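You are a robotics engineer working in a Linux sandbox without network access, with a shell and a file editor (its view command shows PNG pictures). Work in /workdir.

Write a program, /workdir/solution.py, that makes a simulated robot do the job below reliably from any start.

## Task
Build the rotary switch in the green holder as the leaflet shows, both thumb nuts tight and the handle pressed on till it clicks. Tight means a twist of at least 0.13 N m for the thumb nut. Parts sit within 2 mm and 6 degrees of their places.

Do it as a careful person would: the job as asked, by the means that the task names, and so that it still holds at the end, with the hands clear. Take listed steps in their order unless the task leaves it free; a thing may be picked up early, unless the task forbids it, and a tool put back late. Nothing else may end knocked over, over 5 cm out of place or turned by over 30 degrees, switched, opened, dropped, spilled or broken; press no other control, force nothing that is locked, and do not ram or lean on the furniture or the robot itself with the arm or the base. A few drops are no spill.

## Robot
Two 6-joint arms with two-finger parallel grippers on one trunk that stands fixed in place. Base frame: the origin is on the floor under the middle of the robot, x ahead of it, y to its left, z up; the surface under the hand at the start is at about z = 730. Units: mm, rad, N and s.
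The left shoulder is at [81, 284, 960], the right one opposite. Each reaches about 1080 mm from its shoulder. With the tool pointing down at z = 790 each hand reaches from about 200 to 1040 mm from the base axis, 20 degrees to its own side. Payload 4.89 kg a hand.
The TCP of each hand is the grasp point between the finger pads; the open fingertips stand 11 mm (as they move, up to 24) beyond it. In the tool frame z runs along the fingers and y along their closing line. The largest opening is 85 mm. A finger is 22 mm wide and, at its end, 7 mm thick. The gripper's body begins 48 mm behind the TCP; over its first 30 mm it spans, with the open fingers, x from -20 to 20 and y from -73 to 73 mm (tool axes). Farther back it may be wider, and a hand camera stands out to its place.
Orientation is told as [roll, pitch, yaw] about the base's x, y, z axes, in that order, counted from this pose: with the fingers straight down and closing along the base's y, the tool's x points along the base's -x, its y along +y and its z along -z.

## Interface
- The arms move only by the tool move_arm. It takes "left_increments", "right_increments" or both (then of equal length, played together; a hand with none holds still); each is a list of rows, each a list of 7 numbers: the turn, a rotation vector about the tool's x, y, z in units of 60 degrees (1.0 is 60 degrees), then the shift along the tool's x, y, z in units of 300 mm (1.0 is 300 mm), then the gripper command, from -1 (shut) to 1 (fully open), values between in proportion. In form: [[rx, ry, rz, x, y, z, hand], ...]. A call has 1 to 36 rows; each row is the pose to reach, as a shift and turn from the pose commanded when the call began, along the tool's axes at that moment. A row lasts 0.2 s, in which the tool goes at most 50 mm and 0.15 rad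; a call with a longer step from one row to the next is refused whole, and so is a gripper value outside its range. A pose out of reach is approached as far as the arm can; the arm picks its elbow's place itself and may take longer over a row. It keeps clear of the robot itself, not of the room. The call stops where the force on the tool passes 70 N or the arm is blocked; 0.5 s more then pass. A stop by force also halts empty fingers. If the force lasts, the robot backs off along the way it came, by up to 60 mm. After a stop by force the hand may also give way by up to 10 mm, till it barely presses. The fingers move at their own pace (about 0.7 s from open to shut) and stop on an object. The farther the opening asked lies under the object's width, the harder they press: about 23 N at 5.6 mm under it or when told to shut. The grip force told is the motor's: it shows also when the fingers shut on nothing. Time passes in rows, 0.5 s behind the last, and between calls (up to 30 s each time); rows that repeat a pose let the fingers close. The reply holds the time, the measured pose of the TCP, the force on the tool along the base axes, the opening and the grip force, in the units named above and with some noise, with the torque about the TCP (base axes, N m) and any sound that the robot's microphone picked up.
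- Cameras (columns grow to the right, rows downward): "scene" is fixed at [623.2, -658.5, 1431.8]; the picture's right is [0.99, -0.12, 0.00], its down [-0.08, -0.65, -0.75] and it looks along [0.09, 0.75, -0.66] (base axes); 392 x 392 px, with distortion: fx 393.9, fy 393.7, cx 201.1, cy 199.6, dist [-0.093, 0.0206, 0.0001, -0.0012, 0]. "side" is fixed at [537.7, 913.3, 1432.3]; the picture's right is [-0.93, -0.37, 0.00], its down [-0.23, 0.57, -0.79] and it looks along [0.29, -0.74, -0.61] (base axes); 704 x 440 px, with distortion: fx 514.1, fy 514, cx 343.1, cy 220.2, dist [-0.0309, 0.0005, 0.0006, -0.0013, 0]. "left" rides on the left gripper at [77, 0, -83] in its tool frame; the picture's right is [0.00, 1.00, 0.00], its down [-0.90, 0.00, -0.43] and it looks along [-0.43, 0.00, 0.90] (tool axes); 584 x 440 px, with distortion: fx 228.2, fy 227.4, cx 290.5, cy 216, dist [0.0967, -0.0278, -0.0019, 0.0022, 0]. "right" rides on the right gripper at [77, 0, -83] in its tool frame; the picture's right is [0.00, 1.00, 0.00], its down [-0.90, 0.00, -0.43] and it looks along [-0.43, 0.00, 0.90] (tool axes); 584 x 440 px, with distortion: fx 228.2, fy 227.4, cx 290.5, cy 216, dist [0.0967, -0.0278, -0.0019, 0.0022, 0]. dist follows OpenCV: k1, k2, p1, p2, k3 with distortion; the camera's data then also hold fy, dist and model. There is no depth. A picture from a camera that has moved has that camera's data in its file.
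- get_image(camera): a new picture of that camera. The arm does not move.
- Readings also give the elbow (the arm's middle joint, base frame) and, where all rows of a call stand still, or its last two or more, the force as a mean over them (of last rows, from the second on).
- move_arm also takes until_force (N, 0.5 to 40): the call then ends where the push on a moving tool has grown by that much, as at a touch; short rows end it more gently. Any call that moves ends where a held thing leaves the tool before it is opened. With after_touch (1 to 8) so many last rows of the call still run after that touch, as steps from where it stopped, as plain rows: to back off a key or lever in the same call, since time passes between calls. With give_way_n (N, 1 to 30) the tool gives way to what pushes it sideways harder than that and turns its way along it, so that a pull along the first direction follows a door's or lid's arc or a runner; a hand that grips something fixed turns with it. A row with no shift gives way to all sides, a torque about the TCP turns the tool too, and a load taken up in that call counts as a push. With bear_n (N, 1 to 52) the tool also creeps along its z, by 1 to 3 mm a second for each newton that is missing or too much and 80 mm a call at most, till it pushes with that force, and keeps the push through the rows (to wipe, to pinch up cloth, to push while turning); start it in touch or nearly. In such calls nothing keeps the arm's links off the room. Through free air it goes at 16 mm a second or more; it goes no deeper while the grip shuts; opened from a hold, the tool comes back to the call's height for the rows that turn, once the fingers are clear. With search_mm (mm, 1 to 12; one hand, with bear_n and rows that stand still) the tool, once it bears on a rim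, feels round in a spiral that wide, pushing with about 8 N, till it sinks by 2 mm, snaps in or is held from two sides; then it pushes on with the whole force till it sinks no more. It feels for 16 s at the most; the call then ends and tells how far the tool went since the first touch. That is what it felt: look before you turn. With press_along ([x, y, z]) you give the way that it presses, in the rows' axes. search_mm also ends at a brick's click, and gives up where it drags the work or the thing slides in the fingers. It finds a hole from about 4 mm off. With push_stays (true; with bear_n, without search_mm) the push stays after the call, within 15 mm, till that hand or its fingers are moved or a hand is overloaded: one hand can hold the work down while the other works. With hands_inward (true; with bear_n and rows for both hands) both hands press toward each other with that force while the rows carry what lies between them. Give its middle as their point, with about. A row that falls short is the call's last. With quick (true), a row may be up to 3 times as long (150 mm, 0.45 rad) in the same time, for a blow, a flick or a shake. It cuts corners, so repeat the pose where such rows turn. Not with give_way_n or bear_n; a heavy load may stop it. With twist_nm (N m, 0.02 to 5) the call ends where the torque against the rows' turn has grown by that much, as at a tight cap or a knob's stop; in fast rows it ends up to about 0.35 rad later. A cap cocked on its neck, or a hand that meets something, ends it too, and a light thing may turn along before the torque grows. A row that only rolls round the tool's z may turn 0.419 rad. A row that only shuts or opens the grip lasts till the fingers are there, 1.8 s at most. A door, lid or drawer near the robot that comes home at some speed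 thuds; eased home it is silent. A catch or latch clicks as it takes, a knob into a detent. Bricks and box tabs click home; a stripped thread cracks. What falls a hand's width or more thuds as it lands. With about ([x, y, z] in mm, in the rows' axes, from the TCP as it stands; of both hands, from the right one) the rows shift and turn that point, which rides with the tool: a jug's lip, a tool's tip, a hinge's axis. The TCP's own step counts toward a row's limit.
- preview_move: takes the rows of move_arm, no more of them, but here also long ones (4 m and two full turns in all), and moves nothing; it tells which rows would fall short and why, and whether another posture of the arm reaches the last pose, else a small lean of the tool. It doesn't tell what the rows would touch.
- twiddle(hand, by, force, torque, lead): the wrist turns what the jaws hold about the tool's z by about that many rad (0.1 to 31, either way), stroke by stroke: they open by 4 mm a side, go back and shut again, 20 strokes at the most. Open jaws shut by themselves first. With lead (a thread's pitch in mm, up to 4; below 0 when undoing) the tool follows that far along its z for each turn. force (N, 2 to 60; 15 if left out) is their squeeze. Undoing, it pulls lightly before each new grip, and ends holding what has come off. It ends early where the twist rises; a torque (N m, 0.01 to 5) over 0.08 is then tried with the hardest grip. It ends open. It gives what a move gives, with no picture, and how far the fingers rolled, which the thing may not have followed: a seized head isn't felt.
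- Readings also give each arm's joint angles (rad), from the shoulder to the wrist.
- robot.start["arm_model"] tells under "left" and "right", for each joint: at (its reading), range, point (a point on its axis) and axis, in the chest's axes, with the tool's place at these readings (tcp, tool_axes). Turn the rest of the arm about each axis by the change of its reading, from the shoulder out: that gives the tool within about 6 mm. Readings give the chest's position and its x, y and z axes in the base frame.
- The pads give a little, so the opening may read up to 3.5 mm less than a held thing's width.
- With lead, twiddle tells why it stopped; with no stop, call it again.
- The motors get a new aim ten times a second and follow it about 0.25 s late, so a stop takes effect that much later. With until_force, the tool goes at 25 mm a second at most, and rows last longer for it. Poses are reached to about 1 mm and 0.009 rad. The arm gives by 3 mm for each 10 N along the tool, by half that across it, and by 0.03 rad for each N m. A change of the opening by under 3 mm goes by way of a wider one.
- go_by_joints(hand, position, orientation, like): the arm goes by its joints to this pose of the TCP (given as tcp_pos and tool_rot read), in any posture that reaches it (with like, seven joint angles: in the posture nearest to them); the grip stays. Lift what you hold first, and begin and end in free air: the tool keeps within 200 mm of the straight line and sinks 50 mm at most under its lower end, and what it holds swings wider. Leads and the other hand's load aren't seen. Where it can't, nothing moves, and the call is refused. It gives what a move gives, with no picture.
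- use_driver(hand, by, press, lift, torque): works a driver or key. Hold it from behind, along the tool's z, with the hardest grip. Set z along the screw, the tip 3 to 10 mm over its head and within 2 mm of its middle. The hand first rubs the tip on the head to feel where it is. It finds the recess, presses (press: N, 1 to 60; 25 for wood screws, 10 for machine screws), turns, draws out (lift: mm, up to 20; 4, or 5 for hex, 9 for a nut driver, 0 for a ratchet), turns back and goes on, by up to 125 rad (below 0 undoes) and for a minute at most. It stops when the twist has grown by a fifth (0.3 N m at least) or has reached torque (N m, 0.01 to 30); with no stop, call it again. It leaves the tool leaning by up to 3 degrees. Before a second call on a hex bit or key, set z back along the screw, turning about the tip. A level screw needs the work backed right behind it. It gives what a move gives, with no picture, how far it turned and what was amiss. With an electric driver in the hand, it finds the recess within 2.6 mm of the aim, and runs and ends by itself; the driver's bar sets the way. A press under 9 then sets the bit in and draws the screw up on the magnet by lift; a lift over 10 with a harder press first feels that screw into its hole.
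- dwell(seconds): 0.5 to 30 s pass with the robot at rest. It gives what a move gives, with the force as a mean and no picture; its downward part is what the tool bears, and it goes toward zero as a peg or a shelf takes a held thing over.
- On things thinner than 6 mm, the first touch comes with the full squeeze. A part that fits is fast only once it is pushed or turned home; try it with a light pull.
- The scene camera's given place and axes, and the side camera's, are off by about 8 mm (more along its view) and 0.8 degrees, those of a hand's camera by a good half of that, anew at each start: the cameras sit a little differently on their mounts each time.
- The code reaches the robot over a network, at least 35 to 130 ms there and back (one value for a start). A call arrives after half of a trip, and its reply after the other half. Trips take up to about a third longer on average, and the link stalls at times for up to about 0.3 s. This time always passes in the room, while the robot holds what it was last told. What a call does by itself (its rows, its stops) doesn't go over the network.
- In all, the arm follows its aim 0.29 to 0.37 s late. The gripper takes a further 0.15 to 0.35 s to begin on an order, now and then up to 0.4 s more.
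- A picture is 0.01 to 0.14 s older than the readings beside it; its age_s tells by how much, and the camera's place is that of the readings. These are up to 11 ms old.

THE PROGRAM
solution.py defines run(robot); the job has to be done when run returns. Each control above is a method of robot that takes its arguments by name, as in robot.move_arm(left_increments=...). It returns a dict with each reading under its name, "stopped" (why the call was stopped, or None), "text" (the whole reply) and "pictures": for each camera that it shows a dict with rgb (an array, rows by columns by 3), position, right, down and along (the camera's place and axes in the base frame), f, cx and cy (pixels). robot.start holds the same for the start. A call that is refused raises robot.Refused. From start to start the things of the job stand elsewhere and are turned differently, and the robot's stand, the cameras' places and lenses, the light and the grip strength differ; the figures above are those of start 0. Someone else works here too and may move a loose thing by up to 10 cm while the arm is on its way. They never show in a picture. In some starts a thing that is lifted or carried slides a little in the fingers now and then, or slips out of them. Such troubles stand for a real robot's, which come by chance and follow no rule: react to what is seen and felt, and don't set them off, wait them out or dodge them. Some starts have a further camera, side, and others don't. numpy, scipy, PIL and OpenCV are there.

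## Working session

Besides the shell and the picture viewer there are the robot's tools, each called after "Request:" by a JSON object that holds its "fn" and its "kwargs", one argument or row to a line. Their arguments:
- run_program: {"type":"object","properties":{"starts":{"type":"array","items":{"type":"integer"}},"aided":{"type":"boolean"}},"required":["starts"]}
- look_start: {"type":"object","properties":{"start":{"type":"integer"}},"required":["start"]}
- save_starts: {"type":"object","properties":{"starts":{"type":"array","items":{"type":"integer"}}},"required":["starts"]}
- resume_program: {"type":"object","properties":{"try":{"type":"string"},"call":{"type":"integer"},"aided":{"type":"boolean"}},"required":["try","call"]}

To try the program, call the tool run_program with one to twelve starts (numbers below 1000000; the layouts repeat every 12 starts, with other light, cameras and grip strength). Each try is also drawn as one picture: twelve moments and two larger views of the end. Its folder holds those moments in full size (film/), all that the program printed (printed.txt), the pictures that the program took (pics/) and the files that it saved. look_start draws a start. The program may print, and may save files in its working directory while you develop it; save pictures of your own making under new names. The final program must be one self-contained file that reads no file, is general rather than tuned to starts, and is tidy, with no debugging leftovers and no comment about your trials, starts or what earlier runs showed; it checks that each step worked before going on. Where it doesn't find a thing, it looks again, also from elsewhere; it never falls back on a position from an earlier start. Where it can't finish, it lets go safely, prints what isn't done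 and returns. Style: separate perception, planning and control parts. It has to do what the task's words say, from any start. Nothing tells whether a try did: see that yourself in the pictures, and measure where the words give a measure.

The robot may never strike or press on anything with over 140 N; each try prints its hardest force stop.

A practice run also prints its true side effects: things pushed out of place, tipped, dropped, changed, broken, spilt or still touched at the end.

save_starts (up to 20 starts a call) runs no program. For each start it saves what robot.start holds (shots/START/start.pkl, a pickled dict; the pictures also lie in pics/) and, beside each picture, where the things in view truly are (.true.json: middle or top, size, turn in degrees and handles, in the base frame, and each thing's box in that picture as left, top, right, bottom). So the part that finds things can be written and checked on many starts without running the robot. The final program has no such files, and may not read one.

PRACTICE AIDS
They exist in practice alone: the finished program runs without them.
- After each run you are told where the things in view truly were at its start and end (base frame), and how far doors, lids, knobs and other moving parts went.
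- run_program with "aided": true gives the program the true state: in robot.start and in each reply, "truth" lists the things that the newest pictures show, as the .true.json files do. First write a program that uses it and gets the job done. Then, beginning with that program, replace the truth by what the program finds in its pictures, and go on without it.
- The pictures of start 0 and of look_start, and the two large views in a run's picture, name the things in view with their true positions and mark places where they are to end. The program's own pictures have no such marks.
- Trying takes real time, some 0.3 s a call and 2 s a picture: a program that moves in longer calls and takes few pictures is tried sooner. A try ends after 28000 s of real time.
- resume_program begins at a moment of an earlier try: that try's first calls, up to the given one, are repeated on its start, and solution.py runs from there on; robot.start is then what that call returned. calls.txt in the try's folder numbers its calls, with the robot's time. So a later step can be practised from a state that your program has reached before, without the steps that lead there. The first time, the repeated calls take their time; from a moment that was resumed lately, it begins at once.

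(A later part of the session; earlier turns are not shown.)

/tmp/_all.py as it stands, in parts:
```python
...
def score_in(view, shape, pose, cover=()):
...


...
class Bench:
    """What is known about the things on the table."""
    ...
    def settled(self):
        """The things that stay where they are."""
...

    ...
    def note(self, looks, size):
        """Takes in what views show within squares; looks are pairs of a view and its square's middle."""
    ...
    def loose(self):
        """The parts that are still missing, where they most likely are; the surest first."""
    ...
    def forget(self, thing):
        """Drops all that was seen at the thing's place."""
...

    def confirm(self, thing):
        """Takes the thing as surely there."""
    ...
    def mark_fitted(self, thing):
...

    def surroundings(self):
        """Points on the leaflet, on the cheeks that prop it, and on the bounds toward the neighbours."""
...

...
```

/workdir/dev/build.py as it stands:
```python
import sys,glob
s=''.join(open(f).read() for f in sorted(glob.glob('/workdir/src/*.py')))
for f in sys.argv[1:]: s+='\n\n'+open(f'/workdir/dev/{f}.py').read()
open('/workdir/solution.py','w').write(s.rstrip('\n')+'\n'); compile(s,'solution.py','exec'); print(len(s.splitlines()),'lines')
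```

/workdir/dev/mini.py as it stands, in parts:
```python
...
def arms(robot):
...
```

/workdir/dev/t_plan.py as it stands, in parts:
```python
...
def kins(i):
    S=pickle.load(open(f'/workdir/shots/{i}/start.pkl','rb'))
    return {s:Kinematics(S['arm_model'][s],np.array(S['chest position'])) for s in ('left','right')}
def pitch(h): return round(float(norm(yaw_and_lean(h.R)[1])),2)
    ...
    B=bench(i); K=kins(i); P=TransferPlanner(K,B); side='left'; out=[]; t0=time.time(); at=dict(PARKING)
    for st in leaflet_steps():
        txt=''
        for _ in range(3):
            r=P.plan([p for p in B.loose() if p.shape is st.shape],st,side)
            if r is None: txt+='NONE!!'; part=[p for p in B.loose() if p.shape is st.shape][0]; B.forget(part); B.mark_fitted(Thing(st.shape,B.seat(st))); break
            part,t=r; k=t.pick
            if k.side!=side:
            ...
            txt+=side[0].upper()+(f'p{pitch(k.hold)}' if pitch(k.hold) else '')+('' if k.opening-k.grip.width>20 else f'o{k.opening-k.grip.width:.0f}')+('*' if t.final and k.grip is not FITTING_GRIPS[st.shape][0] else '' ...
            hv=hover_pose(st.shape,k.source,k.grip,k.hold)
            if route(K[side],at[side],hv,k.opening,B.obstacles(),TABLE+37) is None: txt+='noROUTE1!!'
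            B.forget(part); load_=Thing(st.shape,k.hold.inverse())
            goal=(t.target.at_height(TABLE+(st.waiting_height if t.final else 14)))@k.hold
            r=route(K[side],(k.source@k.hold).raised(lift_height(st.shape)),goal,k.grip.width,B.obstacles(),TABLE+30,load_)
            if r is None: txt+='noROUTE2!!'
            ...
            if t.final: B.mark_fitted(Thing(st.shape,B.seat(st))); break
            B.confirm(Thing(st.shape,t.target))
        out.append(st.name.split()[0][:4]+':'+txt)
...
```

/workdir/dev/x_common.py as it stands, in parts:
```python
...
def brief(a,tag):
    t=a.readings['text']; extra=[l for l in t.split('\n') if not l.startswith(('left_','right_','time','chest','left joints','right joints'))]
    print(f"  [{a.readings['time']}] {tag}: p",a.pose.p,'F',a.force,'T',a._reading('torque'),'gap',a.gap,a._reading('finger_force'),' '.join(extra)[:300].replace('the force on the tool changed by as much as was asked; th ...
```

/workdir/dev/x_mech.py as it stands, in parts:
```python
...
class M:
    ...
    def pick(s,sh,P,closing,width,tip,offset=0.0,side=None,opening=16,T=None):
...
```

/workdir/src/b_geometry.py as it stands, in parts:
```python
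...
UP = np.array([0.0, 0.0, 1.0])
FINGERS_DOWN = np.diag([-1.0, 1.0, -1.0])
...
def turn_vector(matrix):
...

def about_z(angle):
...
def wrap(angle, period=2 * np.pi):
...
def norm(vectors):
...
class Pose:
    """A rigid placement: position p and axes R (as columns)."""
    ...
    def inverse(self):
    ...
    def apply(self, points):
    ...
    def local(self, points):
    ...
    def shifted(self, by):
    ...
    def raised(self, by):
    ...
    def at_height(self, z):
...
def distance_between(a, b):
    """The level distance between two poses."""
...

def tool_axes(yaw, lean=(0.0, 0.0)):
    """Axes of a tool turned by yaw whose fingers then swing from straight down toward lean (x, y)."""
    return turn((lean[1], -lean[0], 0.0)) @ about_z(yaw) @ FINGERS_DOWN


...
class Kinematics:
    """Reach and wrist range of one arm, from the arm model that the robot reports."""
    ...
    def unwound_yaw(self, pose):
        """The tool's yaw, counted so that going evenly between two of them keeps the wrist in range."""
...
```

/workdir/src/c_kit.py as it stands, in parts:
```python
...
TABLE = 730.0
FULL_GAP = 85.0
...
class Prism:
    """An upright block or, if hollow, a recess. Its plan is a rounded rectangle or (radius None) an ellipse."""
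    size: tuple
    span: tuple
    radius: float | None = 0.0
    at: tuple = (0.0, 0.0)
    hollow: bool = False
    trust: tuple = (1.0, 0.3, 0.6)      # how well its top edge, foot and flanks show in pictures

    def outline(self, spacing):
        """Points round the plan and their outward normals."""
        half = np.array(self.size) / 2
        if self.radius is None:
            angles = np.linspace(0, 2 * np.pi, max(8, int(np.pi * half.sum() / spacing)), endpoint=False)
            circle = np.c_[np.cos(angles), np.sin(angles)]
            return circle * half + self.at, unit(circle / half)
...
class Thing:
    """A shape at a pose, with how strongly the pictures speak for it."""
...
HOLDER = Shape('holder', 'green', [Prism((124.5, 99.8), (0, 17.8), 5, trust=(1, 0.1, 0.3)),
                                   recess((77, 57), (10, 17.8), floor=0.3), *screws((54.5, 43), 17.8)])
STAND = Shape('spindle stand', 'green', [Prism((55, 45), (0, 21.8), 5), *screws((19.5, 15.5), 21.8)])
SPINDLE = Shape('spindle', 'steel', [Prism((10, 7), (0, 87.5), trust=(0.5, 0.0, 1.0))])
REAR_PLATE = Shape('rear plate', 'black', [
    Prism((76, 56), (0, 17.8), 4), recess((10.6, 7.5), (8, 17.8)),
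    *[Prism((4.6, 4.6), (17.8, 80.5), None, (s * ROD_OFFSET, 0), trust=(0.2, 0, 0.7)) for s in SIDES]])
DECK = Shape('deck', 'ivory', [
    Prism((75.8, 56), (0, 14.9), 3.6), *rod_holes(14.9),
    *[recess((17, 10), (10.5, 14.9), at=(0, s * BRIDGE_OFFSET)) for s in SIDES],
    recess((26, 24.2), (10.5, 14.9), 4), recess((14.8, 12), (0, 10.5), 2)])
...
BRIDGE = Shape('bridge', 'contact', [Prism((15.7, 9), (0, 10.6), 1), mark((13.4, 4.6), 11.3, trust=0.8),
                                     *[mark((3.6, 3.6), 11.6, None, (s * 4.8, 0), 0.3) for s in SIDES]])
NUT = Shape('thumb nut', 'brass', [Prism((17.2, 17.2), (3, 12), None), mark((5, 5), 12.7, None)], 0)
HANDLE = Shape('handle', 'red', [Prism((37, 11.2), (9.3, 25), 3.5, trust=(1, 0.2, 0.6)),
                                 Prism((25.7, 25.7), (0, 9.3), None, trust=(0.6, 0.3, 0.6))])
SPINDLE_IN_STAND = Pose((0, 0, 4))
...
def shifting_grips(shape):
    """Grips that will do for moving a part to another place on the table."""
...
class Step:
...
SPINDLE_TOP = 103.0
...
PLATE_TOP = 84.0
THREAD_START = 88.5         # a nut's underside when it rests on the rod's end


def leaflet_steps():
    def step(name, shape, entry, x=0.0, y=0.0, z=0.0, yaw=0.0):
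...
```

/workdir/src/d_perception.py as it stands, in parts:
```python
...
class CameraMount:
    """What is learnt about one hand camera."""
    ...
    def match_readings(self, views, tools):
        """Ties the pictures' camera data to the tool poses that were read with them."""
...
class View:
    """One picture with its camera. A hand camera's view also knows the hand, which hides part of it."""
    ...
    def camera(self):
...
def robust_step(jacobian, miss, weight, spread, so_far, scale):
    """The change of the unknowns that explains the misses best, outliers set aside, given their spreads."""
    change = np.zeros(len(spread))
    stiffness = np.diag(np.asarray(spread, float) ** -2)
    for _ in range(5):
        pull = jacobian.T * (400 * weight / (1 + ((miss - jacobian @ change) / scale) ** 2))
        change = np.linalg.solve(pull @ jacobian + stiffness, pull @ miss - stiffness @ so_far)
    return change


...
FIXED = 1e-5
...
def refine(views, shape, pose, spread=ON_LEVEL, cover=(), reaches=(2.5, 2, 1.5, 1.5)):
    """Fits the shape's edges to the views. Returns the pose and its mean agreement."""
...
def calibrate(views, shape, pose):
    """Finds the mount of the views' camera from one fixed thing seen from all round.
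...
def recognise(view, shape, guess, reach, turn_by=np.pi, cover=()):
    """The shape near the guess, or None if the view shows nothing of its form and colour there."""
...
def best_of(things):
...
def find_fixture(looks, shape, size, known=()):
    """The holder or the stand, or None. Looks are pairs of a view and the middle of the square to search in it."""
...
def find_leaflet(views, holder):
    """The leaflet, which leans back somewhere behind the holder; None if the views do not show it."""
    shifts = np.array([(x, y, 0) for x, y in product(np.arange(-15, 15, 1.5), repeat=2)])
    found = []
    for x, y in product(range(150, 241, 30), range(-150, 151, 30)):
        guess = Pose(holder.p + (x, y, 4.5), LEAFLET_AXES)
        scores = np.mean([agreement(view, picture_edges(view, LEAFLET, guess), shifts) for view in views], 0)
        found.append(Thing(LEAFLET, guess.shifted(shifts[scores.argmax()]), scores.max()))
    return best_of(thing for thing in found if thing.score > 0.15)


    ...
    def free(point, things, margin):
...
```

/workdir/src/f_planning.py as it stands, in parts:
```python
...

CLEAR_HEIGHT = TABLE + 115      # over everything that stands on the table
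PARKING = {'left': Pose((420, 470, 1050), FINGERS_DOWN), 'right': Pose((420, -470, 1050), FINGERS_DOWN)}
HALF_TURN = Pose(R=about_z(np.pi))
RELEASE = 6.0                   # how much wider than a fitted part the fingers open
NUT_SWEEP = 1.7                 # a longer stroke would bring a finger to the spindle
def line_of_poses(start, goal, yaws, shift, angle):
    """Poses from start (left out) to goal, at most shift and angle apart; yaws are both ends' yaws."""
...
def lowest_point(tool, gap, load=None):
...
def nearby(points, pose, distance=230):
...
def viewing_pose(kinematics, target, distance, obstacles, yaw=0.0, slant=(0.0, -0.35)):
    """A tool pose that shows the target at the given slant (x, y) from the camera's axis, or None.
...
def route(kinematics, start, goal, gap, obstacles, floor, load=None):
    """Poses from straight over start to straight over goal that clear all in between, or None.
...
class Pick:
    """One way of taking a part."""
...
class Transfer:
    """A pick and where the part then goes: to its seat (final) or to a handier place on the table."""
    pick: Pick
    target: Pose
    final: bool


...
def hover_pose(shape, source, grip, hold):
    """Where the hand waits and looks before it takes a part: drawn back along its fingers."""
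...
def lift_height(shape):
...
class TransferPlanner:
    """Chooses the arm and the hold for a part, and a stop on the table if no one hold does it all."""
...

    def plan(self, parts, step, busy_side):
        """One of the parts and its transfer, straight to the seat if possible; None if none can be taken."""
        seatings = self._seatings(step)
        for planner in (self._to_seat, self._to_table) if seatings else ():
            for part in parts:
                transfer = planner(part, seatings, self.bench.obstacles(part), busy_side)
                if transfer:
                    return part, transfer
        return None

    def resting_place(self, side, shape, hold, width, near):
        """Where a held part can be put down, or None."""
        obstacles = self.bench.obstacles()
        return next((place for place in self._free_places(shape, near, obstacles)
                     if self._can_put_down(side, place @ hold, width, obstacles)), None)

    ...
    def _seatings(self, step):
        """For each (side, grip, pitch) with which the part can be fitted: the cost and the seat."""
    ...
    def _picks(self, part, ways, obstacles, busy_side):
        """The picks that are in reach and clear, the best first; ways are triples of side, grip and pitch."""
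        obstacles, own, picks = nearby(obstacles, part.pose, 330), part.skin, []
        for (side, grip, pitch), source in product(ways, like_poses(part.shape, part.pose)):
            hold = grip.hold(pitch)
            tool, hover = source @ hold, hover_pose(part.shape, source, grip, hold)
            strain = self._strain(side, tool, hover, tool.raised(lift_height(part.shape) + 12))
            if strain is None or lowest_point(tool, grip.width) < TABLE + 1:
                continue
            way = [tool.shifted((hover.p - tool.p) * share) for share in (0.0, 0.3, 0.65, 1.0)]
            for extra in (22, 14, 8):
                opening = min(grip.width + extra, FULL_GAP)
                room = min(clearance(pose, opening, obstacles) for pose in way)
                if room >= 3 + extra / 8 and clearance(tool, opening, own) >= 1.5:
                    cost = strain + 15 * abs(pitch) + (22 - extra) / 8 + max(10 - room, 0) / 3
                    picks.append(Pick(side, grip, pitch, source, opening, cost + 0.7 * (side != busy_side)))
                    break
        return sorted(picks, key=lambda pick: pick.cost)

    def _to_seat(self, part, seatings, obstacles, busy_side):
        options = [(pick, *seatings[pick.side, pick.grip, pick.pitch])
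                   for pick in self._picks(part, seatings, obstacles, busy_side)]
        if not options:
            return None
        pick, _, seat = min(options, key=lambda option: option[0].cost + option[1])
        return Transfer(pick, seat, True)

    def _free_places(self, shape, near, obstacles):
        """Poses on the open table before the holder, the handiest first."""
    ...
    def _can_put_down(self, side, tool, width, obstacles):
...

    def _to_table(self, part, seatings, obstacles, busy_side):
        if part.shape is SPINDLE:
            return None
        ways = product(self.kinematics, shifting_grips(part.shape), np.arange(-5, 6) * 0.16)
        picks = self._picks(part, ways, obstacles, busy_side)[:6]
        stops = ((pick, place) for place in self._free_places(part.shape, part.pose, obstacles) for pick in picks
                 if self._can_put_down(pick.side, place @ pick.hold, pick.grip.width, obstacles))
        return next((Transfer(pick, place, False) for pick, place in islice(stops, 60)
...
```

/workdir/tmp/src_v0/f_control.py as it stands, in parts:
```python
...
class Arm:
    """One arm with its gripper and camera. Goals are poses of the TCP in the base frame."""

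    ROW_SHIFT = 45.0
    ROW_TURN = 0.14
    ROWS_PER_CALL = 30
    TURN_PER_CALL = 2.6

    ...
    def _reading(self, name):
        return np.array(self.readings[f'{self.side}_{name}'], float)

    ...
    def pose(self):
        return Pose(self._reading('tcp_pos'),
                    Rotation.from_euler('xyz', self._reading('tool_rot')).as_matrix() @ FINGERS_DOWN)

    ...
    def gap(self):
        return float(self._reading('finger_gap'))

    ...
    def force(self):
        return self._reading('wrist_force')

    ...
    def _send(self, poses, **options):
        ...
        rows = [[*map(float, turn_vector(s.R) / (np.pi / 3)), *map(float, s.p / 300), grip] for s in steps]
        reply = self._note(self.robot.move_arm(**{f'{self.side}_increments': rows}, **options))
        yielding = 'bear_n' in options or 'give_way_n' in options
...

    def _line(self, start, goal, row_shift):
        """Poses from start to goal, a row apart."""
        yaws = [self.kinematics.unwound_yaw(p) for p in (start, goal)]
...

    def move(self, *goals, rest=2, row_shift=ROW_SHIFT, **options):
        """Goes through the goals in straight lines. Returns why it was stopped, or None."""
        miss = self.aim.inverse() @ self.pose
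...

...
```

```bash
cd /workdir; cat > src/g_control.py <<'E'


# ======================================================================================
# Control
# ======================================================================================

class Trouble(Exception):
    """Something did not go as planned."""


class Arm:
    """One arm with its gripper and camera. Goals are poses of the TCP in the base frame."""

    ROW_SHIFT = 40.0
    ROW_TURN = 0.14
    ROWS_PER_CALL = 30
    TURN_PER_CALL = 2.6

    def __init__(self, robot, side):
        self.robot, self.side = robot, side
        self.readings = dict(robot.start)
        self.kinematics = Kinematics(robot.start['arm_model'][side], np.array(robot.start['chest position']))
        self.mount = CameraMount()
        self.aim = self.pose            # the pose last commanded
        self.opening = FULL_GAP         # the opening to command
        self.load = None                # the Thing in the fingers, in the tool frame
        self.load_width = 0.0

    def _reading(self, name):
        return np.array(self.readings[f'{self.side}_{name}'], float)

    @property
    def pose(self):
        return Pose(self._reading('tcp_pos'),
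                    Rotation.from_euler('xyz', self._reading('tool_rot')).as_matrix() @ FINGERS_DOWN)

    @property
    def gap(self):
        return float(self._reading('finger_gap'))

    @property
    def force(self):
        return self._reading('wrist_force')

    @property
    def twist(self):
        """The torque against a positive roll of the tool."""
        return float(-self._reading('torque') @ self.aim.R[:, 2])

    @property
    def holding(self):
        return self.load is not None and self.gap > self.load_width - 4

    @property
    def span(self):
        """The gap that the fingers have or are about to have."""
        return self.load_width if self.load else self.opening

    def _send(self, poses, **options):
        """One call of move_arm through the given poses. Returns why it was stopped, or None."""
        grip = float(np.clip(2 * self.opening / FULL_GAP - 1, -1, 1))
        steps = [self.aim.inverse() @ pose for pose in poses]
        rows = [[*map(float, turn_vector(s.R) / (np.pi / 3)), *map(float, s.p / 300), grip] for s in steps]
        try:
            reply = self.robot.move_arm(**{f'{self.side}_increments': rows}, **options)
        except self.robot.Refused as refusal:
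            raise Trouble(f'a move was refused: {refusal}') from refusal
        self.readings.update(reply)
        self.aim = self.pose if reply['stopped'] or 'bear_n' in options else poses[-1]
        if self.load and self.opening == 0 and not self.holding:
            raise Trouble(f'the {self.load.shape.name} left the fingers')
        return reply['stopped']

    def _line(self, start, goal, row_shift):
        """Poses from start to goal, a row apart."""
        yaws = [self.kinematics.unwound_yaw(p) for p in (start, goal)]
        return line_of_poses(start, goal, yaws, row_shift, self.ROW_TURN)

    def move(self, *goals, rest=2, row_shift=ROW_SHIFT, **options):
        """Goes through the goals in straight lines. Returns why it was stopped, or None."""
        miss = self.aim.inverse() @ self.pose
        if norm(miss.p) > 7 or norm(turn_vector(miss.R)) > 0.03:
            self.aim = self.pose
        poses = []
        for goal in goals:
            poses += self._line(poses[-1] if poses else self.aim, goal, row_shift)
        while poses:
            turns = [norm(turn_vector(self.aim.R.T @ p.R)) for p in poses[:self.ROWS_PER_CALL]]
            count = next((i for i, angle in enumerate(turns) if angle > self.TURN_PER_CALL), len(turns))
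            batch, poses = poses[:count], poses[count:]
            stopped = self._send(batch + ([] if poses else batch[-1:] * rest), **options)
            if stopped:
                return stopped
        return None

    def go(self, *goals, **options):
        """Like move, for ways that should be free."""
        stopped = self.move(*goals, **options)
        if stopped or norm(self.pose.p - goals[-1].p) > 12:
            raise Trouble(f'the {self.side} hand did not get through ({stopped or "it fell short"})')

    def shift(self, by):
        """A slow, straight move out of a tight place."""
        self.go(self.aim.shifted(by), row_shift=14.0)

    def feel(self, by, force):
        """Moves until it meets the force. Returns whether it did."""
        return bool(self.move(self.aim.shifted(by), until_force=force))

    def settle(self, goal, tolerance=0.35, point=(0.0, 0.0, 0.0)):
        """Repeats small corrections until a point of the tool frame is where the goal puts it."""
        for attempt in range(8):
            error = goal.apply(point) - self.pose.apply(point)
            if norm(error) > 12 or norm(self.force) > 15:
                raise Trouble(f'the {self.side} hand cannot settle on its place')
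            if norm(error[:2]) < tolerance + 0.06 * attempt and abs(error[2]) < 1.2:
                return
            self._send([Pose(self.aim.p + error * (1.0 if norm(error) > 2 else 0.6), goal.R)])

    def search_downward(self, width, force):
        """Feels round in a spiral for the way down."""
        down = [float(v) for v in self.aim.R.T @ -UP]
        self._send([self.aim] * 3, bear_n=force, search_mm=width, press_along=down)

    def roll_to(self, goal, opening, row_turn=0.4, **options):
        """Sets the fingers, then rolls round the tool's axis. Returns why it was stopped, or None."""
        self.opening = opening
        angle = (self.aim.inverse() @ goal).yaw
        angles = np.linspace(-angle, 0, int(np.ceil(abs(angle) / row_turn)) + 1)
        return self._send([goal @ Pose(R=about_z(a)) for a in angles], **options)

    def set_gap(self, gap):
        """Opens or shuts the fingers and waits for them. Returns the gap that they reach."""
        self.opening = gap
        self._send([self.aim])
        return self.gap

    def let_go(self, gap):
        self.load = None
        self.set_gap(min(gap, FULL_GAP))

    def heard(self, sound):
        return sound in self.readings['text']

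    def look(self):
        picture = self.robot.get_image(camera=self.side)['pictures'][self.side]
        return View(picture, self.mount, self.gap)


class Team:
    """Both arms: one works while the other stays parked."""

    def __init__(self, robot):
        self.arms = {side: Arm(robot, side) for side in PARKING}
        self.arm = self.arms['left']
        self.bench = None

    @property
    def obstacles(self):
        return self.bench.obstacles() if self.bench else np.zeros((0, 3))

    def use(self, side):
        if side != self.arm.side:
            self.park()
            self.arm = self.arms[side]
        return self.arm

    def park(self):
        self.arm.opening = FULL_GAP
        self.travel(PARKING[self.arm.side])

    def travel(self, goal):
        """Takes the working hand to the goal, over and round all that is known."""
        arm, obstacles = self.arm, self.obstacles
        for floor in (CARRYING_HEIGHT,) if arm.load else (CLEAR_HEIGHT, CARRYING_HEIGHT + 7):
            poses = route(arm.kinematics, arm.aim, goal, arm.span, obstacles, floor, arm.load)
            if poses:
                return arm.go(poses[0], *poses, poses[-1], goal, rest=3)
        raise Trouble(f'the {arm.side} hand has no clear way')

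    def view(self, target, distance, yaw=0.0, slant=(0.0, -0.35)):
        """A picture of the target by the working hand, or None if that cannot get there."""
        pose = viewing_pose(self.arm.kinematics, target, distance, self.obstacles, yaw, slant)
        if pose is None:
            return None
        self.arm.opening = FULL_GAP
        self.travel(pose)
        return self.arm.look()
E
cat > src/h_job.py <<'E'


# ======================================================================================
# The job
# ======================================================================================

class Scout:
    """Takes the hands to where they can see, and keeps the bench's record up to date."""

    OVERVIEWS = ((600, 60), (700, 200), (520, -40))                 # x and y toward the hand's own side
    CALIBRATION_VIEWS = ((-2.6, (0, -0.35), 200), (-1.57, (0.5, -0.4), 230), (-0.6, (-0.5, -0.15), 230),
                         (0.4, (0, -0.05), 205), (1.57, (-0.5, -0.45), 230), (2.6, (0.45, -0.15), 230))
    TILES = tuple((x, y, 0) for y in (-340, -115, 110, 335) for x in (-220, -30, 160))      # from the holder
    TILE_SIZE = 380

    def __init__(self, team, steps):
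        self.team, self.steps = team, steps

    @property
    def bench(self):
        return self.team.bench

    def get_bearings(self):
        """Finds the holder and the leaflet, learns how the hand cameras sit, and finds the parts."""
        self.team.use('right')
        holders, looks = [], []
        for side in ('left', 'right'):
            self.team.use(side)
            overview = self._overview()
            holders.append(self._calibrate())
            self.bench.holder.pose = mean_pose(holders)
            self.bench.leaflet = find_leaflet([overview], self.bench.holder.pose)
            looks += self._tile_views(side, np.zeros(3), 0.0)
        self.bench.note(looks, self.TILE_SIZE)

    def _overview(self):
        arm = self.team.arm
        for x, y in self.OVERVIEWS:
            self.team.travel(Pose((x, y if arm.side == 'left' else -y, 1080), tool_axes(0.0, (0.45, 0.0))))
            view = arm.look()
            if self.bench:
                return view
            holder = find_fixture([(view, np.array([750, arm.aim.p[1], TABLE]))], HOLDER, 620)
            if holder:
                self.team.bench = Bench(holder, find_leaflet([view], holder.pose), self.steps)
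                return view
        raise Trouble('the green holder is not in sight')

    def _calibrate(self):
        """Learns the working hand's camera mount from the holder. Returns the holder's pose."""
        arm, holder = self.team.arm, self.bench.holder.pose
        heading = arm.kinematics.heading(Pose(holder.p, FINGERS_DOWN))
        for offset in (0.0, 0.3):
            views, tools = [], []
            for yaw, slant, distance in self.CALIBRATION_VIEWS:
                view = self.team.view(holder.p + UP * HOLDER.height, distance, heading + yaw + offset, slant)
                if view:
                    views.append(view)
                    tools.append(arm.pose)
            if len(views) >= 4:
                arm.mount.correction = Pose()
                arm.mount.match_readings(views, tools)
                pose, scores = calibrate(views, HOLDER, holder)
                if np.median(scores) > 0.45:
                    return pose
        raise Trouble(f'the {arm.side} camera does not show the holder well enough')

    def _tile_views(self, side, offset, yaw):
        middles = [self.bench.holder.pose.p + tile + offset for tile in self.TILES]
        looks = [(self.team.view(middle, 240, yaw), middle) for middle in middles
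                 if (middle[1] > 0) == (side == 'left')]
        return [look for look in looks if look[0]]

    def survey_again(self, count):
        """Looks over the whole table anew, from other places each time."""
        looks = []
        for side in sorted(PARKING, key=lambda name: name != self.team.arm.side):
            self.team.use(side)
            looks += self._tile_views(side, about_z(2.0 * count) @ (50, 0, 0), 1.2 * (-1) ** count)
        self.bench.sightings = []
        self.bench.note(looks, self.TILE_SIZE)

    def look_round(self, place):
        """Looks at the table round a place from two sides."""
        middle = np.array([*place[:2], TABLE])
        heading = self.team.arm.kinematics.heading(Pose(middle, FINGERS_DOWN))
        views = [self.team.view(middle, 230, heading + yaw) for yaw in (-1.0, 1.0)]
        self.bench.note([(view, middle) for view in views if view], 330)

    def look_at(self, part):
        """The part as the working hand sees it from close by; None if it is no longer there."""
        view, bench = self.team.arm.look(), self.bench
        if part.shape is SPINDLE:
            pose, score = refine([view], STAND, bench.stand.pose, cover=[part])
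            return Thing(SPINDLE, (pose if score > 0.3 else bench.stand.pose) @ SPINDLE_IN_STAND)
        return identify(view, part, bench.missing, bench.settled)


class Builder:
    """Does the leaflet's steps, one after the other."""

    ROUNDS_PER_STEP = 12
    SEATED = 1.8            # a part that ends higher over its seat than this is not in it
    LIGHT_GRIP = 13.5       # on a nut this opening slips long before the thread can come to harm
    STROKE_GAP = 24.0
    NUT_TWIST = 0.2

    def __init__(self, robot):
        self.team = Team(robot)
        self.to_do = leaflet_steps()
        self.scout = Scout(self.team, self.to_do)
        self.planner = None
        self.surveys = 0

    @property
    def arm(self):
        return self.team.arm

    @property
    def bench(self):
        return self.team.bench

    def build(self):
        self.scout.get_bearings()
        self.planner = TransferPlanner({side: arm.kinematics for side, arm in self.team.arms.items()}, self.bench)
        while self.to_do:
            self._do(self.to_do[0])
            self.to_do.pop(0)

    def _do(self, step):
        for _ in range(self.ROUNDS_PER_STEP):
            try:
                if self._advance(step):
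                    return
            except Trouble as trouble:
                print(f'{step.name}: {trouble}')
                self._recover()
        raise Trouble(f'the {step.name} could not be fitted')

    def _advance(self, step):
        """Moves one part, or looks for one. Returns whether the step is done."""
        plan = self.planner.rescue(self.to_do, self.arm.side) or self.planner.plan(step, self.arm.side)
        if not plan:
            self.surveys += 1
            self.scout.survey_again(self.surveys)
            return False
        if not self._take(plan.part, plan.pick):
            return False
        if plan.final:
            self._fit(step, plan.target)
        else:
            self._put_down(plan.target)
        return plan.final

    def _take(self, part, pick):
        """Picks the part up. Returns False, with the record put right, if it is not where it was."""
        arm, shape = self.team.use(pick.side), part.shape
        arm.opening = pick.opening
        self.team.travel(hover_pose(shape, pick.source, pick.grip, pick.hold))
        seen = self.scout.look_at(Thing(shape, pick.source))
        self.bench.forget(part)
        if seen:
            self.bench.confirm(seen)
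        else:
            self.scout.look_round(part.pose.p)
        if not seen or seen.shape is not shape or not close_to(seen.pose, pick.source, 3.0, 0.12):
            return False
        tool = seen.pose @ pick.hold
        arm.settle(hover_pose(shape, seen.pose, pick.grip, pick.hold), 1.0)
        if arm.feel(tool.p - arm.pose.p, 6) and norm(arm.pose.p - tool.p) > 2.5:
            raise Trouble(f'the fingers met something beside the {shape.name}')
        arm.settle(tool, 0.5)
        if not -3.5 < arm.set_gap(0) - pick.grip.width < 1.5:
            raise Trouble(f'the fingers shut to {arm.gap} mm on the {shape.name}')
        place = arm.pose.local(seen.pose.p) * (1, 0, 1)
        arm.load, arm.load_width = Thing(shape, Pose(place, pick.hold.inverse().R)), pick.grip.width
        self.bench.forget(seen)
        arm.shift(UP * lift_height(shape))
        return True

    def _put_down(self, place):
        arm = self.arm
        load, tool = arm.load, place @ arm.load.pose.inverse()
        self.team.travel(tool.raised(16))
        if not arm.feel(UP * -20, 4) or arm.pose.p[2] > tool.p[2] + 10:
            raise Trouble(f'the {load.shape.name} did not come to rest on the table')
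        arm.let_go(arm.load_width + 14)
        self.bench.confirm(Thing(load.shape, place))
        arm.shift(-arm.aim.R[:, 2] * (load.shape.height + 12))

    def _fit(self, step, seat):
        arm = self.arm
        self.team.travel(seat.at_height(TABLE + step.waiting_height) @ arm.load.pose.inverse())
        view = arm.look()
        seat = true_seat(view, step, seat, self.bench.settled, arm.load)
        self._slide_in(step, seat)
        if step.shape is NUT:
            self._screw_down()
            seat = seat.at_height(TABLE + PLATE_TOP)
        elif step.shape is HANDLE:
            self._press_home(seat)
        arm.let_go(arm.load_width + RELEASE)
        arm.shift(UP * (TABLE + SPINDLE_TOP + 22 - lowest_point(arm.aim, arm.opening)))
        self._check_fitted(Thing(step.shape, seat))

    def _height_over(self, seat):
        return (self.arm.pose @ self.arm.load.pose).p[2] - seat.p[2]

    def _slide_in(self, step, seat):
        """Lowers the held part into its seat, feeling for the way wherever it stands on a rim."""
        arm = self.arm
        allowed = self.SEATED + (step.entry - step.seat.p[2] - 6 if step.shape is HANDLE else 0)
        over_entry = seat.at_height(TABLE + step.entry + 2) @ arm.load.pose.inverse()
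        for width in (3, 4.5):
            arm.settle(over_entry.at_height(arm.pose.p[2]), 1.2)
            if arm.feel(UP * (over_entry.p[2] - arm.pose.p[2]), 6) and arm.pose.p[2] > over_entry.p[2] + 4:
                raise Trouble(f'the {step.shape.name} met something over its place')
            arm.settle(over_entry, point=arm.load.pose.p)
            for _ in range(3):
                arm.feel(UP * -(self._height_over(seat) + 3), 6)
                height = self._height_over(seat)
                if height < allowed:
                    return
                arm.search_downward(width, 8)
                if self._height_over(seat) > height - 1.5:
                    break
            arm.shift(UP * (over_entry.p[2] + 4 - arm.pose.p[2]))
        raise Trouble(f'the {step.shape.name} does not go into its seat')

    def _screw_down(self):
        """Turns the held nut down in strokes, lightly at first, until it resists with more than is asked."""
        arm = self.arm
        start = arm.aim.raised(-0.5)
        end = start @ Pose(R=about_z(NUT_SWEEP))
        free_strokes = int((THREAD_START - PLATE_TOP) / NUT_PITCH * 2 * np.pi / NUT_SWEEP)
        for stroke in range(free_strokes):
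            arm.roll_to(end, self.LIGHT_GRIP if stroke else 0)
            arm.roll_to(start, self.STROKE_GAP)
        stops = 0
        for _ in range(16):
            arm.set_gap(0)
            stopped = arm.roll_to(end, 0, 0.08 if stops else 0.2, twist_nm=self.NUT_TWIST)
            stops = stops + 1 if stopped else 0
            if stops == 2:
                return
            arm.roll_to(start, self.STROKE_GAP)
        raise Trouble('the nut does not come tight')

    def _press_home(self, seat):
        arm = self.arm
        for force in (12, 20, 28, 36):
            arm.feel(UP * -(self._height_over(seat) + 12), force)
            if arm.heard('click'):
                return
        raise Trouble('the handle does not click')

    def _check_fitted(self, thing):
        self.arm.set_gap(FULL_GAP)
        seen = seated_pose([self.arm.look()], thing, self.bench.settled)
        self.bench.mark_fitted(thing)

    def _recover(self):
        """Gets the working hand free and empty, and the record right again."""
        arm = self.arm
        if arm.holding:
            hold = arm.load.pose.inverse()
            place = self.planner.resting_place(arm.side, arm.load.shape, hold, arm.load_width, arm.pose)
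            if place and arm.load.shape is not SPINDLE:
                return self._put_down(place)
        lost = arm.load
        arm.let_go(max(arm.gap + 8, arm.opening))
        arm.shift(UP * 30)
        self.scout.look_round(arm.pose.p)

    def finish(self):
        """Leaves both hands empty and clear of the work."""
        self.team.park()


def run(robot):
    builder = Builder(robot)
    try:
        builder.build()
    except Trouble as trouble:
        print(f'Giving up: {trouble}. Not done: {", ".join(step.name for step in builder.to_do)}.')
    builder.finish()
E
python - <<'E'
p='/workdir/src/b_geometry.py'; s=open(p).read()
s=s.replace('''def tool_axes(''','''def close_to(a, b, distance, angle):
    return distance_between(a, b) < distance and abs(wrap(a.yaw - b.yaw)) < angle


def mean_pose(poses):
    return Pose(np.mean([p.p for p in poses], 0), Rotation.from_matrix([p.R for p in poses]).mean().as_matrix())


def tool_axes(''',1)
open(p,'w').write(s)
p='/workdir/src/c_kit.py'; s=open(p).read()
s=s.replace("THREAD_START = 88.5         # a nut's underside when it rests on the rod's end\n","THREAD_START = 88.5         # a nut's underside when it rests on the rod's end\nNUT_PITCH = 0.8\n")
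open(p,'w').write(s)
p='/workdir/src/d_perception.py'; s=open(p).read()
s=s.replace('''"""The leaflet, which leans back somewhere behind the holder; None if the views do not show it."""''','''"""The leaflet, which leans back somewhere behind the holder."""''')
s=s.replace("    return best_of(thing for thing in found if thing.score > 0.15)","    return best_of(found)")
s+='''

def identify(view, part, shapes, cover):
    """What a close view shows at the part's place: the part, another of about its size, or None."""
    rivals = [shape for shape in dict.fromkeys(shapes)
              if shape is not part.shape and shape is not SPINDLE and 0.7 < shape.radius / part.shape.radius < 1.4]
    itself = recognise(view, part.shape, part.pose, 9, 0.3, cover)
    rival = best_of(recognise(view, shape, part.pose, 4, cover=cover) for shape in rivals)
    if rival and rival.score > max(0.35, itself.score + 0.05 if itself else 0.0):
        return rival
    return itself if itself and itself.score > 0.3 else None


def true_seat(view, step, seat, settled, load):
    """A bridge's seat moves with the deck, which has some play on the rods."""
    if step.shape is not BRIDGE:
        return seat
    deck = next(thing for thing in settled[::-1] if thing.shape is DECK)
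    cover = [Thing(load.shape, view.tool @ load.pose), *settled[settled.index(deck) + 1:],
             *(thing for thing in settled if thing.shape in (REAR_PLATE, SPINDLE))]
    pose, score = refine([view], DECK, deck.pose, (1, 1, FIXED, FIXED, FIXED, 0.02), cover)
    if score < 0.3 or not close_to(pose, deck.pose, 1.8, 0.04):
        return seat
    return pose @ deck.pose.inverse() @ seat


def seated_pose(views, thing, settled):
    """The fitted part as the views show it."""
    pose, score = refine(views, thing.shape, thing.pose, (2, 2, 1, 0.03, 0.03, 0.05), settled, (3, 2, 1.5, 1.5))
    return Thing(thing.shape, pose, score)
'''
open(p,'w').write(s)
p='/workdir/src/f_planning.py'; s=open(p).read()
s=s.replace("CLEAR_HEIGHT = TABLE + 115      # over everything that stands on the table\n","CLEAR_HEIGHT = TABLE + 115      # over everything that stands on the table\nCARRYING_HEIGHT = TABLE + 30    # over the loose parts\n")
s=s.replace('''    """A pick and where the part then goes: to its seat (final) or to a handier place on the table."""
    pick: Pick
''','''    """A part, its pick and where it then goes: to its seat (final) or to a handier place on the table."""
    part: Thing
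    pick: Pick
''')
a=s.index("    def plan(self, parts"); b=s.index("    def resting_place")
s=s[:a]+'''    def plan(self, step, busy_side):
        """A transfer for one of the step's parts, straight to the seat if possible; None if none can be taken."""
        parts, seatings = [part for part in self.bench.loose() if part.shape is step.shape], self._seatings(step)
        for planner, part in product((self._to_seat, self._to_table), parts if seatings else ()):
            transfer = planner(part, seatings, self.bench.obstacles(part), busy_side)
            if transfer:
                return transfer
        return None

    def rescue(self, steps, busy_side):
        """A transfer that takes a part away before the growing stack shuts it in; None if there is no need."""
        for part in self.bench.loose():
            last = max(index for index, step in enumerate(steps) if step.shape is part.shape)
            if last == 0 or part.shape is SPINDLE or distance_between(part.pose, self.bench.holder.pose) > 160:
                continue
            stack = [Thing(step.shape, self.bench.seat(step)) for step in steps[:last]]
            later = np.concatenate([self.bench.surroundings(), *(thing.skin for thing in self.bench.settled + stack)])
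            if not self._shifting_picks(part, later, busy_side):
                transfer = self._to_table(part, self._seatings(steps[last]), self.bench.obstacles(part), busy_side,
                                          later)
                if transfer:
                    return transfer
        return None

'''+s[b:]
s=s.replace("return Transfer(pick, seat, True)","return Transfer(part, pick, seat, True)")
a=s.index("    def _to_table(")
s=s[:a]+'''    def _shifting_picks(self, part, obstacles, busy_side):
        ways = product(self.kinematics, shifting_grips(part.shape), np.arange(-5, 6) * 0.16)
        return self._picks(part, ways, obstacles, busy_side)

    def _to_table(self, part, seatings, obstacles, busy_side, later=None):
        """A transfer to a place from which the part can go to its seat, among the obstacles of later."""
        if part.shape is SPINDLE:
            return None
        picks = self._shifting_picks(part, obstacles, busy_side)[:6]
        later = obstacles if later is None else np.concatenate([obstacles, later])
        stops = ((pick, place) for place in self._free_places(part.shape, part.pose, obstacles) for pick in picks
                 if self._can_put_down(pick.side, place @ pick.hold, pick.grip.width, obstacles))
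        return next((Transfer(part, pick, place, False) for pick, place in islice(stops, 60)
                     if self._to_seat(Thing(part.shape, place), seatings, later, pick.side)), None)
'''
open(p,'w').write(s)
p='/workdir/dev/t_plan.py'; s=open(p).read()
s=s.replace("for st in leaflet_steps():","steps=leaflet_steps()\n    for n,st in enumerate(steps):")
s=s.replace("r=P.plan([p for p in B.loose() if p.shape is st.shape],st,side)","r=P.rescue(steps[n:],side) or P.plan(st,side)")
s=s.replace("part,t=r; k=t.pick","t=r; part=t.part; k=t.pick; txt+='' if part.shape is st.shape else '['+part.shape.name+']'")
s=s.replace("hover_pose(st.shape","hover_pose(part.shape").replace("load_=Thing(st.shape","load_=Thing(part.shape").replace("lift_height(st.shape)","lift_height(part.shape)").replace("B.confirm(Thing(st.shape","B.confirm(Thing(part.shape").replace("range(3)","range(5)")
open(p,'w').write(s)
E
cd dev; (timeout 250 python -u t_plan.py 0 1 2 3 4 5 > /tmp/o1 2>&1 &  timeout 250 python -u t_plan.py 6 7 8 9 10 11 > /tmp/o2 2>&1; wait); cat /tmp/o1 /tmp/o2
```

```text
0 53s rear:Lp0.2o8 spin:Rp0.4 deck:L red:Lp0.2 brid:L brid:L deck:L yell:L brid:Rp0.2 brid:L deck:L blue:L brid:L brid:Rp0.32>L fron:Lp0.16o9>L thum:L thum:L mark:L hand:Rp0.2
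1 57s rear:L spin:Rp0.1 deck:L red:R brid:L brid:R deck:L yell:L brid:R brid:R deck:L blue:R>R brid:L brid:R fron:L thum:R thum:L mark:R hand:R
2 38s rear:L spin:L deck:L red:Lp0.2o8 brid:L brid:L deck:L yell:R brid:R brid:R deck:L blue:L brid:Rp0.1 brid:R fron:L thum:L thum:R mark:R>R hand:R
3 63s rear:L spin:Lp0.2 deck:L red:L brid:Lo8* brid:L deck:L yell:Rp0.2 brid:L brid:Lo14 deck:L blue:Rp0.2 brid:Lp0.1 brid:L fron:L thum:Lo14 thum:R>L mark:Lo8>L hand:L
6 93s rear:L spin:L deck:L red:L brid:Lp0.2o8* brid:L deck:L yell:L brid:L brid:L deck:L blue:L brid:R brid:Rp0.16>R fron:R thum:R thum:R mark:L hand:L
7 54s rear:L spin:Rp0.1 deck:L red:L brid:L brid:R deck:L yell:R brid:R brid:R deck:Lp0.48o9>L blue:L brid:Lo14 brid:L fron:L thum:R thum:R mark:L hand:R
8 49s rear:L spin:Rp0.2 deck:Lp0.1 red:L brid:Rp0.1 brid:Rp0.2 deck:L yell:R brid:Lp0.1 brid:R deck:L blue:R brid:Rp0.1 brid:R fron:Lp0.8o9>L thum:R thum:R mark:R hand:R
9 33s rear:L spin:Rp0.2 deck:L red:L brid:Lo14* brid:L deck:L yell:L brid:Lp0.1 brid:L deck:L blue:L brid:L brid:R fron:L thum:R thum:R>L mark:L hand:L
```

```bash
cd /workdir; python - <<'E'
p='/workdir/src/f_planning.py'; s=open(p).read()
s=s.replace('''        """The picks that are in reach and clear, the best first; ways are triples of side, grip and pitch."""
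        obstacles, own, picks = nearby(obstacles, part.pose, 330), part.skin, []
''','''        """Yields the picks that are in reach and clear; ways are triples of side, grip and pitch."""
        obstacles, own = nearby(obstacles, part.pose, 330), part.skin
''')
s=s.replace('''                    picks.append(Pick(side, grip, pitch, source, opening, cost + 0.7 * (side != busy_side)))
                    break
        return sorted(picks, key=lambda pick: pick.cost)
''','''                    yield Pick(side, grip, pitch, source, opening, cost + 0.7 * (side != busy_side))
                    break
''')
s=s.replace('''        ways = product(self.kinematics, shifting_grips(part.shape), np.arange(-5, 6) * 0.16)
''','''        ways = [(side, grip, pitch * 0.16) for pitch in sorted(range(-5, 6), key=abs)
                for side, grip in product(self.kinematics, shifting_grips(part.shape))]
''')
s=s.replace("if not self._shifting_picks(part, later, busy_side):","if not any(self._shifting_picks(part, later, busy_side)):")
s=s.replace("picks = self._shifting_picks(part, obstacles, busy_side)[:6]","picks = sorted(self._shifting_picks(part, obstacles, busy_side), key=lambda pick: pick.cost)[:6]")
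open(p,'w').write(s)
E
cd dev; (timeout 250 python -u t_plan.py 0 4 5 > /tmp/o1 2>&1 &  timeout 250 python -u t_plan.py 10 11 > /tmp/o2 2>&1; wait); cat /tmp/o1 /tmp/o2
cat > x_log.py <<'E'
import pickle,os,sys,time,traceback
np.set_printoptions(suppress=True,precision=2,linewidth=250)
LOG=open('log.txt','w'); STATE={'n':0,'t':0.0,'step':'setup','calls':0}
def log(*a): LOG.write(f"[{STATE['calls']} {STATE['t']:.0f}] "+' '.join(str(x) for x in a)+'\n'); LOG.flush()
def fp(p): return f'{p.p} yaw {np.degrees(p.yaw):.1f}'
def dpose(a,b):
    d=a.inverse()@b; return f'{d.p} {np.degrees(turn_vector(d.R))}'
def wrapm(cls,name,before=None,after=None):
    f=getattr(cls,name)
    def g(self,*a,**k):
        if before: before(self,*a,**k)
        r=f(self,*a,**k)
        if after: after(self,r,*a,**k)
        return r
    setattr(cls,name,g)
def brief(a):
    t=a.readings['text']; extra=[l for l in t.split('\n') if not l.startswith(('left_','right_','time','chest','left joints','right joints'))]
    e=' '.join(extra).replace('the force on the tool changed by as much as was asked; the commanded pose now lies on the row\'s line, as far along as the tool got','force')
    return f"p {a.pose.p} F {a.force} T {a._reading('torque')} gap {a.gap} {a._reading('finger_force')} {e[:400]}"
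_send0=Arm._send
def _send(self,poses,**o):
    try: return _send0(self,poses,**o)
    finally:
        STATE['t']=self.readings['time']; STATE['calls']+=1
        who=[f.name for f in traceback.extract_stack()[-6:-1] if f.name not in ('g','move','go')]
        log('    ',self.side[0],'/'.join(who[-2:]),len(poses),o or '',brief(self))
Arm._send=_send
def _look(self):
    pic=self.robot.get_image(camera=self.side)['pictures'][self.side]; STATE['n']+=1; STATE['calls']+=1
    who=[f.name for f in traceback.extract_stack()[-5:-1] if f.name not in ('g','view','<listcomp>')][-1].strip('_')
    name=f"{STATE['n']:03d}_{STATE['step'].replace(' ','')}_{who}"; m=self.mount
    d={k:v for k,v in pic.items() if k!='rgb'}; d['png']=cv2.imencode('.png',pic['rgb'])[1]
    b=STATE.get('team') and STATE['team'].bench
    th=lambda L:[(t.shape.name,t.pose.p,t.pose.R,t.score) for t in L]
    os.makedirs('v',exist_ok=True)
    pickle.dump(dict(d,tcp=self.pose.p,R=self.pose.R,gap=self.gap,side=self.side,mount=[m.told.p,m.told.R,m.offset,m.correction.p,m.correction.R],
        load=self.load and th([self.load]),settled=b and th(b.settled),loose=b and th(b.loose()),leaflet=b and b.leaflet.pose.p),open(f'v/{name}.pkl','wb'))
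    log('  LOOK',name); v=View(pic,self.mount,self.gap); STATE['view']=v
    return v
Arm.look=_look
wrapm(Team,'__init__',after=lambda s,r,*a:STATE.update(team=s))
def _b(s,step): STATE['step']=step.name; log('STEP',step.name,'cpu',round(time.process_time()))
wrapm(Builder,'_advance',_b)
wrapm(Builder,'_take',lambda s,part,pick:log(' TAKE',part.shape.name,fp(part.pose),round(part.score,2),pick.side,pick.grip,'pitch',pick.pitch,'open',pick.opening))
wrapm(Builder,'_put_down',lambda s,place:log(' PUT',fp(place)))
wrapm(Builder,'_recover',lambda s:log(' RECOVER',repr(sys.exc_info()[1])))
wrapm(Builder,'_height_over',after=lambda s,r,seat:log('   over',(s.arm.pose@s.arm.load.pose).p-seat.p))
wrapm(Scout,'look_at',after=lambda s,r,part:log('  SEEN',r and (r.shape.name,dpose(part.pose,r.pose),round(r.score,2))))
wrapm(Scout,'_calibrate',after=lambda s,r:log(' CAL',fp(r),s.team.arm.mount.correction.p,np.degrees(turn_vector(s.team.arm.mount.correction.R))))
def _n(s,r,*a):
    log(' NOTE leaflet',s.leaflet.pose.p-s.holder.pose.p,round(s.leaflet.score,2),'stand',s.stand and fp(s.stand.pose))
    L=s.loose()
    for t in s.sightings[:24]: log('    ',t.shape.name,fp(t.pose),round(t.score,2),'' if t in L else 'unused')
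wrapm(Bench,'note',after=_n)
_ts=true_seat
def true_seat(view,step,seat,settled,load):
    r=_ts(view,step,seat,settled,load); exp=view.tool@load.pose
    alongx=abs(load.pose.R[1,0])>.7
    p,sc=refine([view],load.shape,exp,(FIXED,3,3,.1,FIXED,FIXED) if alongx else (3,FIXED,3,FIXED,.1,FIXED),[t for t in settled if t.shape is SPINDLE])
    log('  HELD',step.name,dpose(exp,p),round(sc,2),'as is',round(score_in(view,load.shape,exp),2),'seat moved',dpose(seat,r))
    return r
_sp=seated_pose
def seated_pose(views,thing,settled):
    r=_sp(views,thing,settled); log('  PLACED',thing.shape.name,dpose(thing.pose,r.pose),round(r.score,2)); return r
E
cd /workdir/dev; cat > x_nut.py <<'E'
def _after(s,r):
    if len(s.to_do)!=3 or int(os.getcwd().split('start')[-1])!=14: return
    arm=s.arm; log('STRIP TEST'); start=STATE['start']
    for tw in (.25,.3,.35,.45,.6):
        arm.roll_to(start,24); arm.set_gap(0); arm.roll_to(start@Pose(R=about_z(NUT_SWEEP)),0,.08,twist_nm=tw); log('turned',(start.inverse()@arm.pose).yaw)
wrapm(Builder,'_screw_down',lambda s:STATE.update(start=s.arm.aim.raised(-.5)),_after)
E
python build.py x_log x_nut
```

```text
0 4s rear:Lp0.2o8 spin:Rp0.4 deck:L red:Lp0.2 brid:L brid:L deck:L yell:L brid:Rp0.2 brid:L deck:L blue:L brid:L brid:Rp0.32>L fron:Lp0.16o9>L thum:L thum:L mark:L hand:Rp0.2
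4 6s rear:L spin:R deck:L red:Rp0.1 brid:R brid:Ro14 deck:L yell:Rp0.48>R brid:R brid:R deck:Rp0.2 blue:Lp0.1 brid:R brid:L fron:L thum:R thum:R mark:L hand:R
5 7s rear:L spin:R deck:L red:R brid:R brid:R deck:L yell:L brid:R brid:R deck:R blue:L brid:R brid:R fron:L thum:L thum:R mark:R hand:R
10 6s rear:[handle]Lp0.48o8>R spin:Rp0.2 deck:Lp0.2 red:R brid:R brid:R deck:Lp0.2 yell:Rp0.2 brid:R brid:R deck:R blue:R brid:Rp0.1 brid:Rp0.32>R fron:Lp0.32o9>R thum:R thum:R mark:Rp0.1 hand:R
11 5s rear:L spin:Rp0.1 deck:L red:R brid:R brid:Rp0.1 deck:R yell:R brid:R brid:R deck:L blue:L brid:R brid:R fron:Lp0.1 thum:L thum:L mark:L hand:L
1782 lines
```

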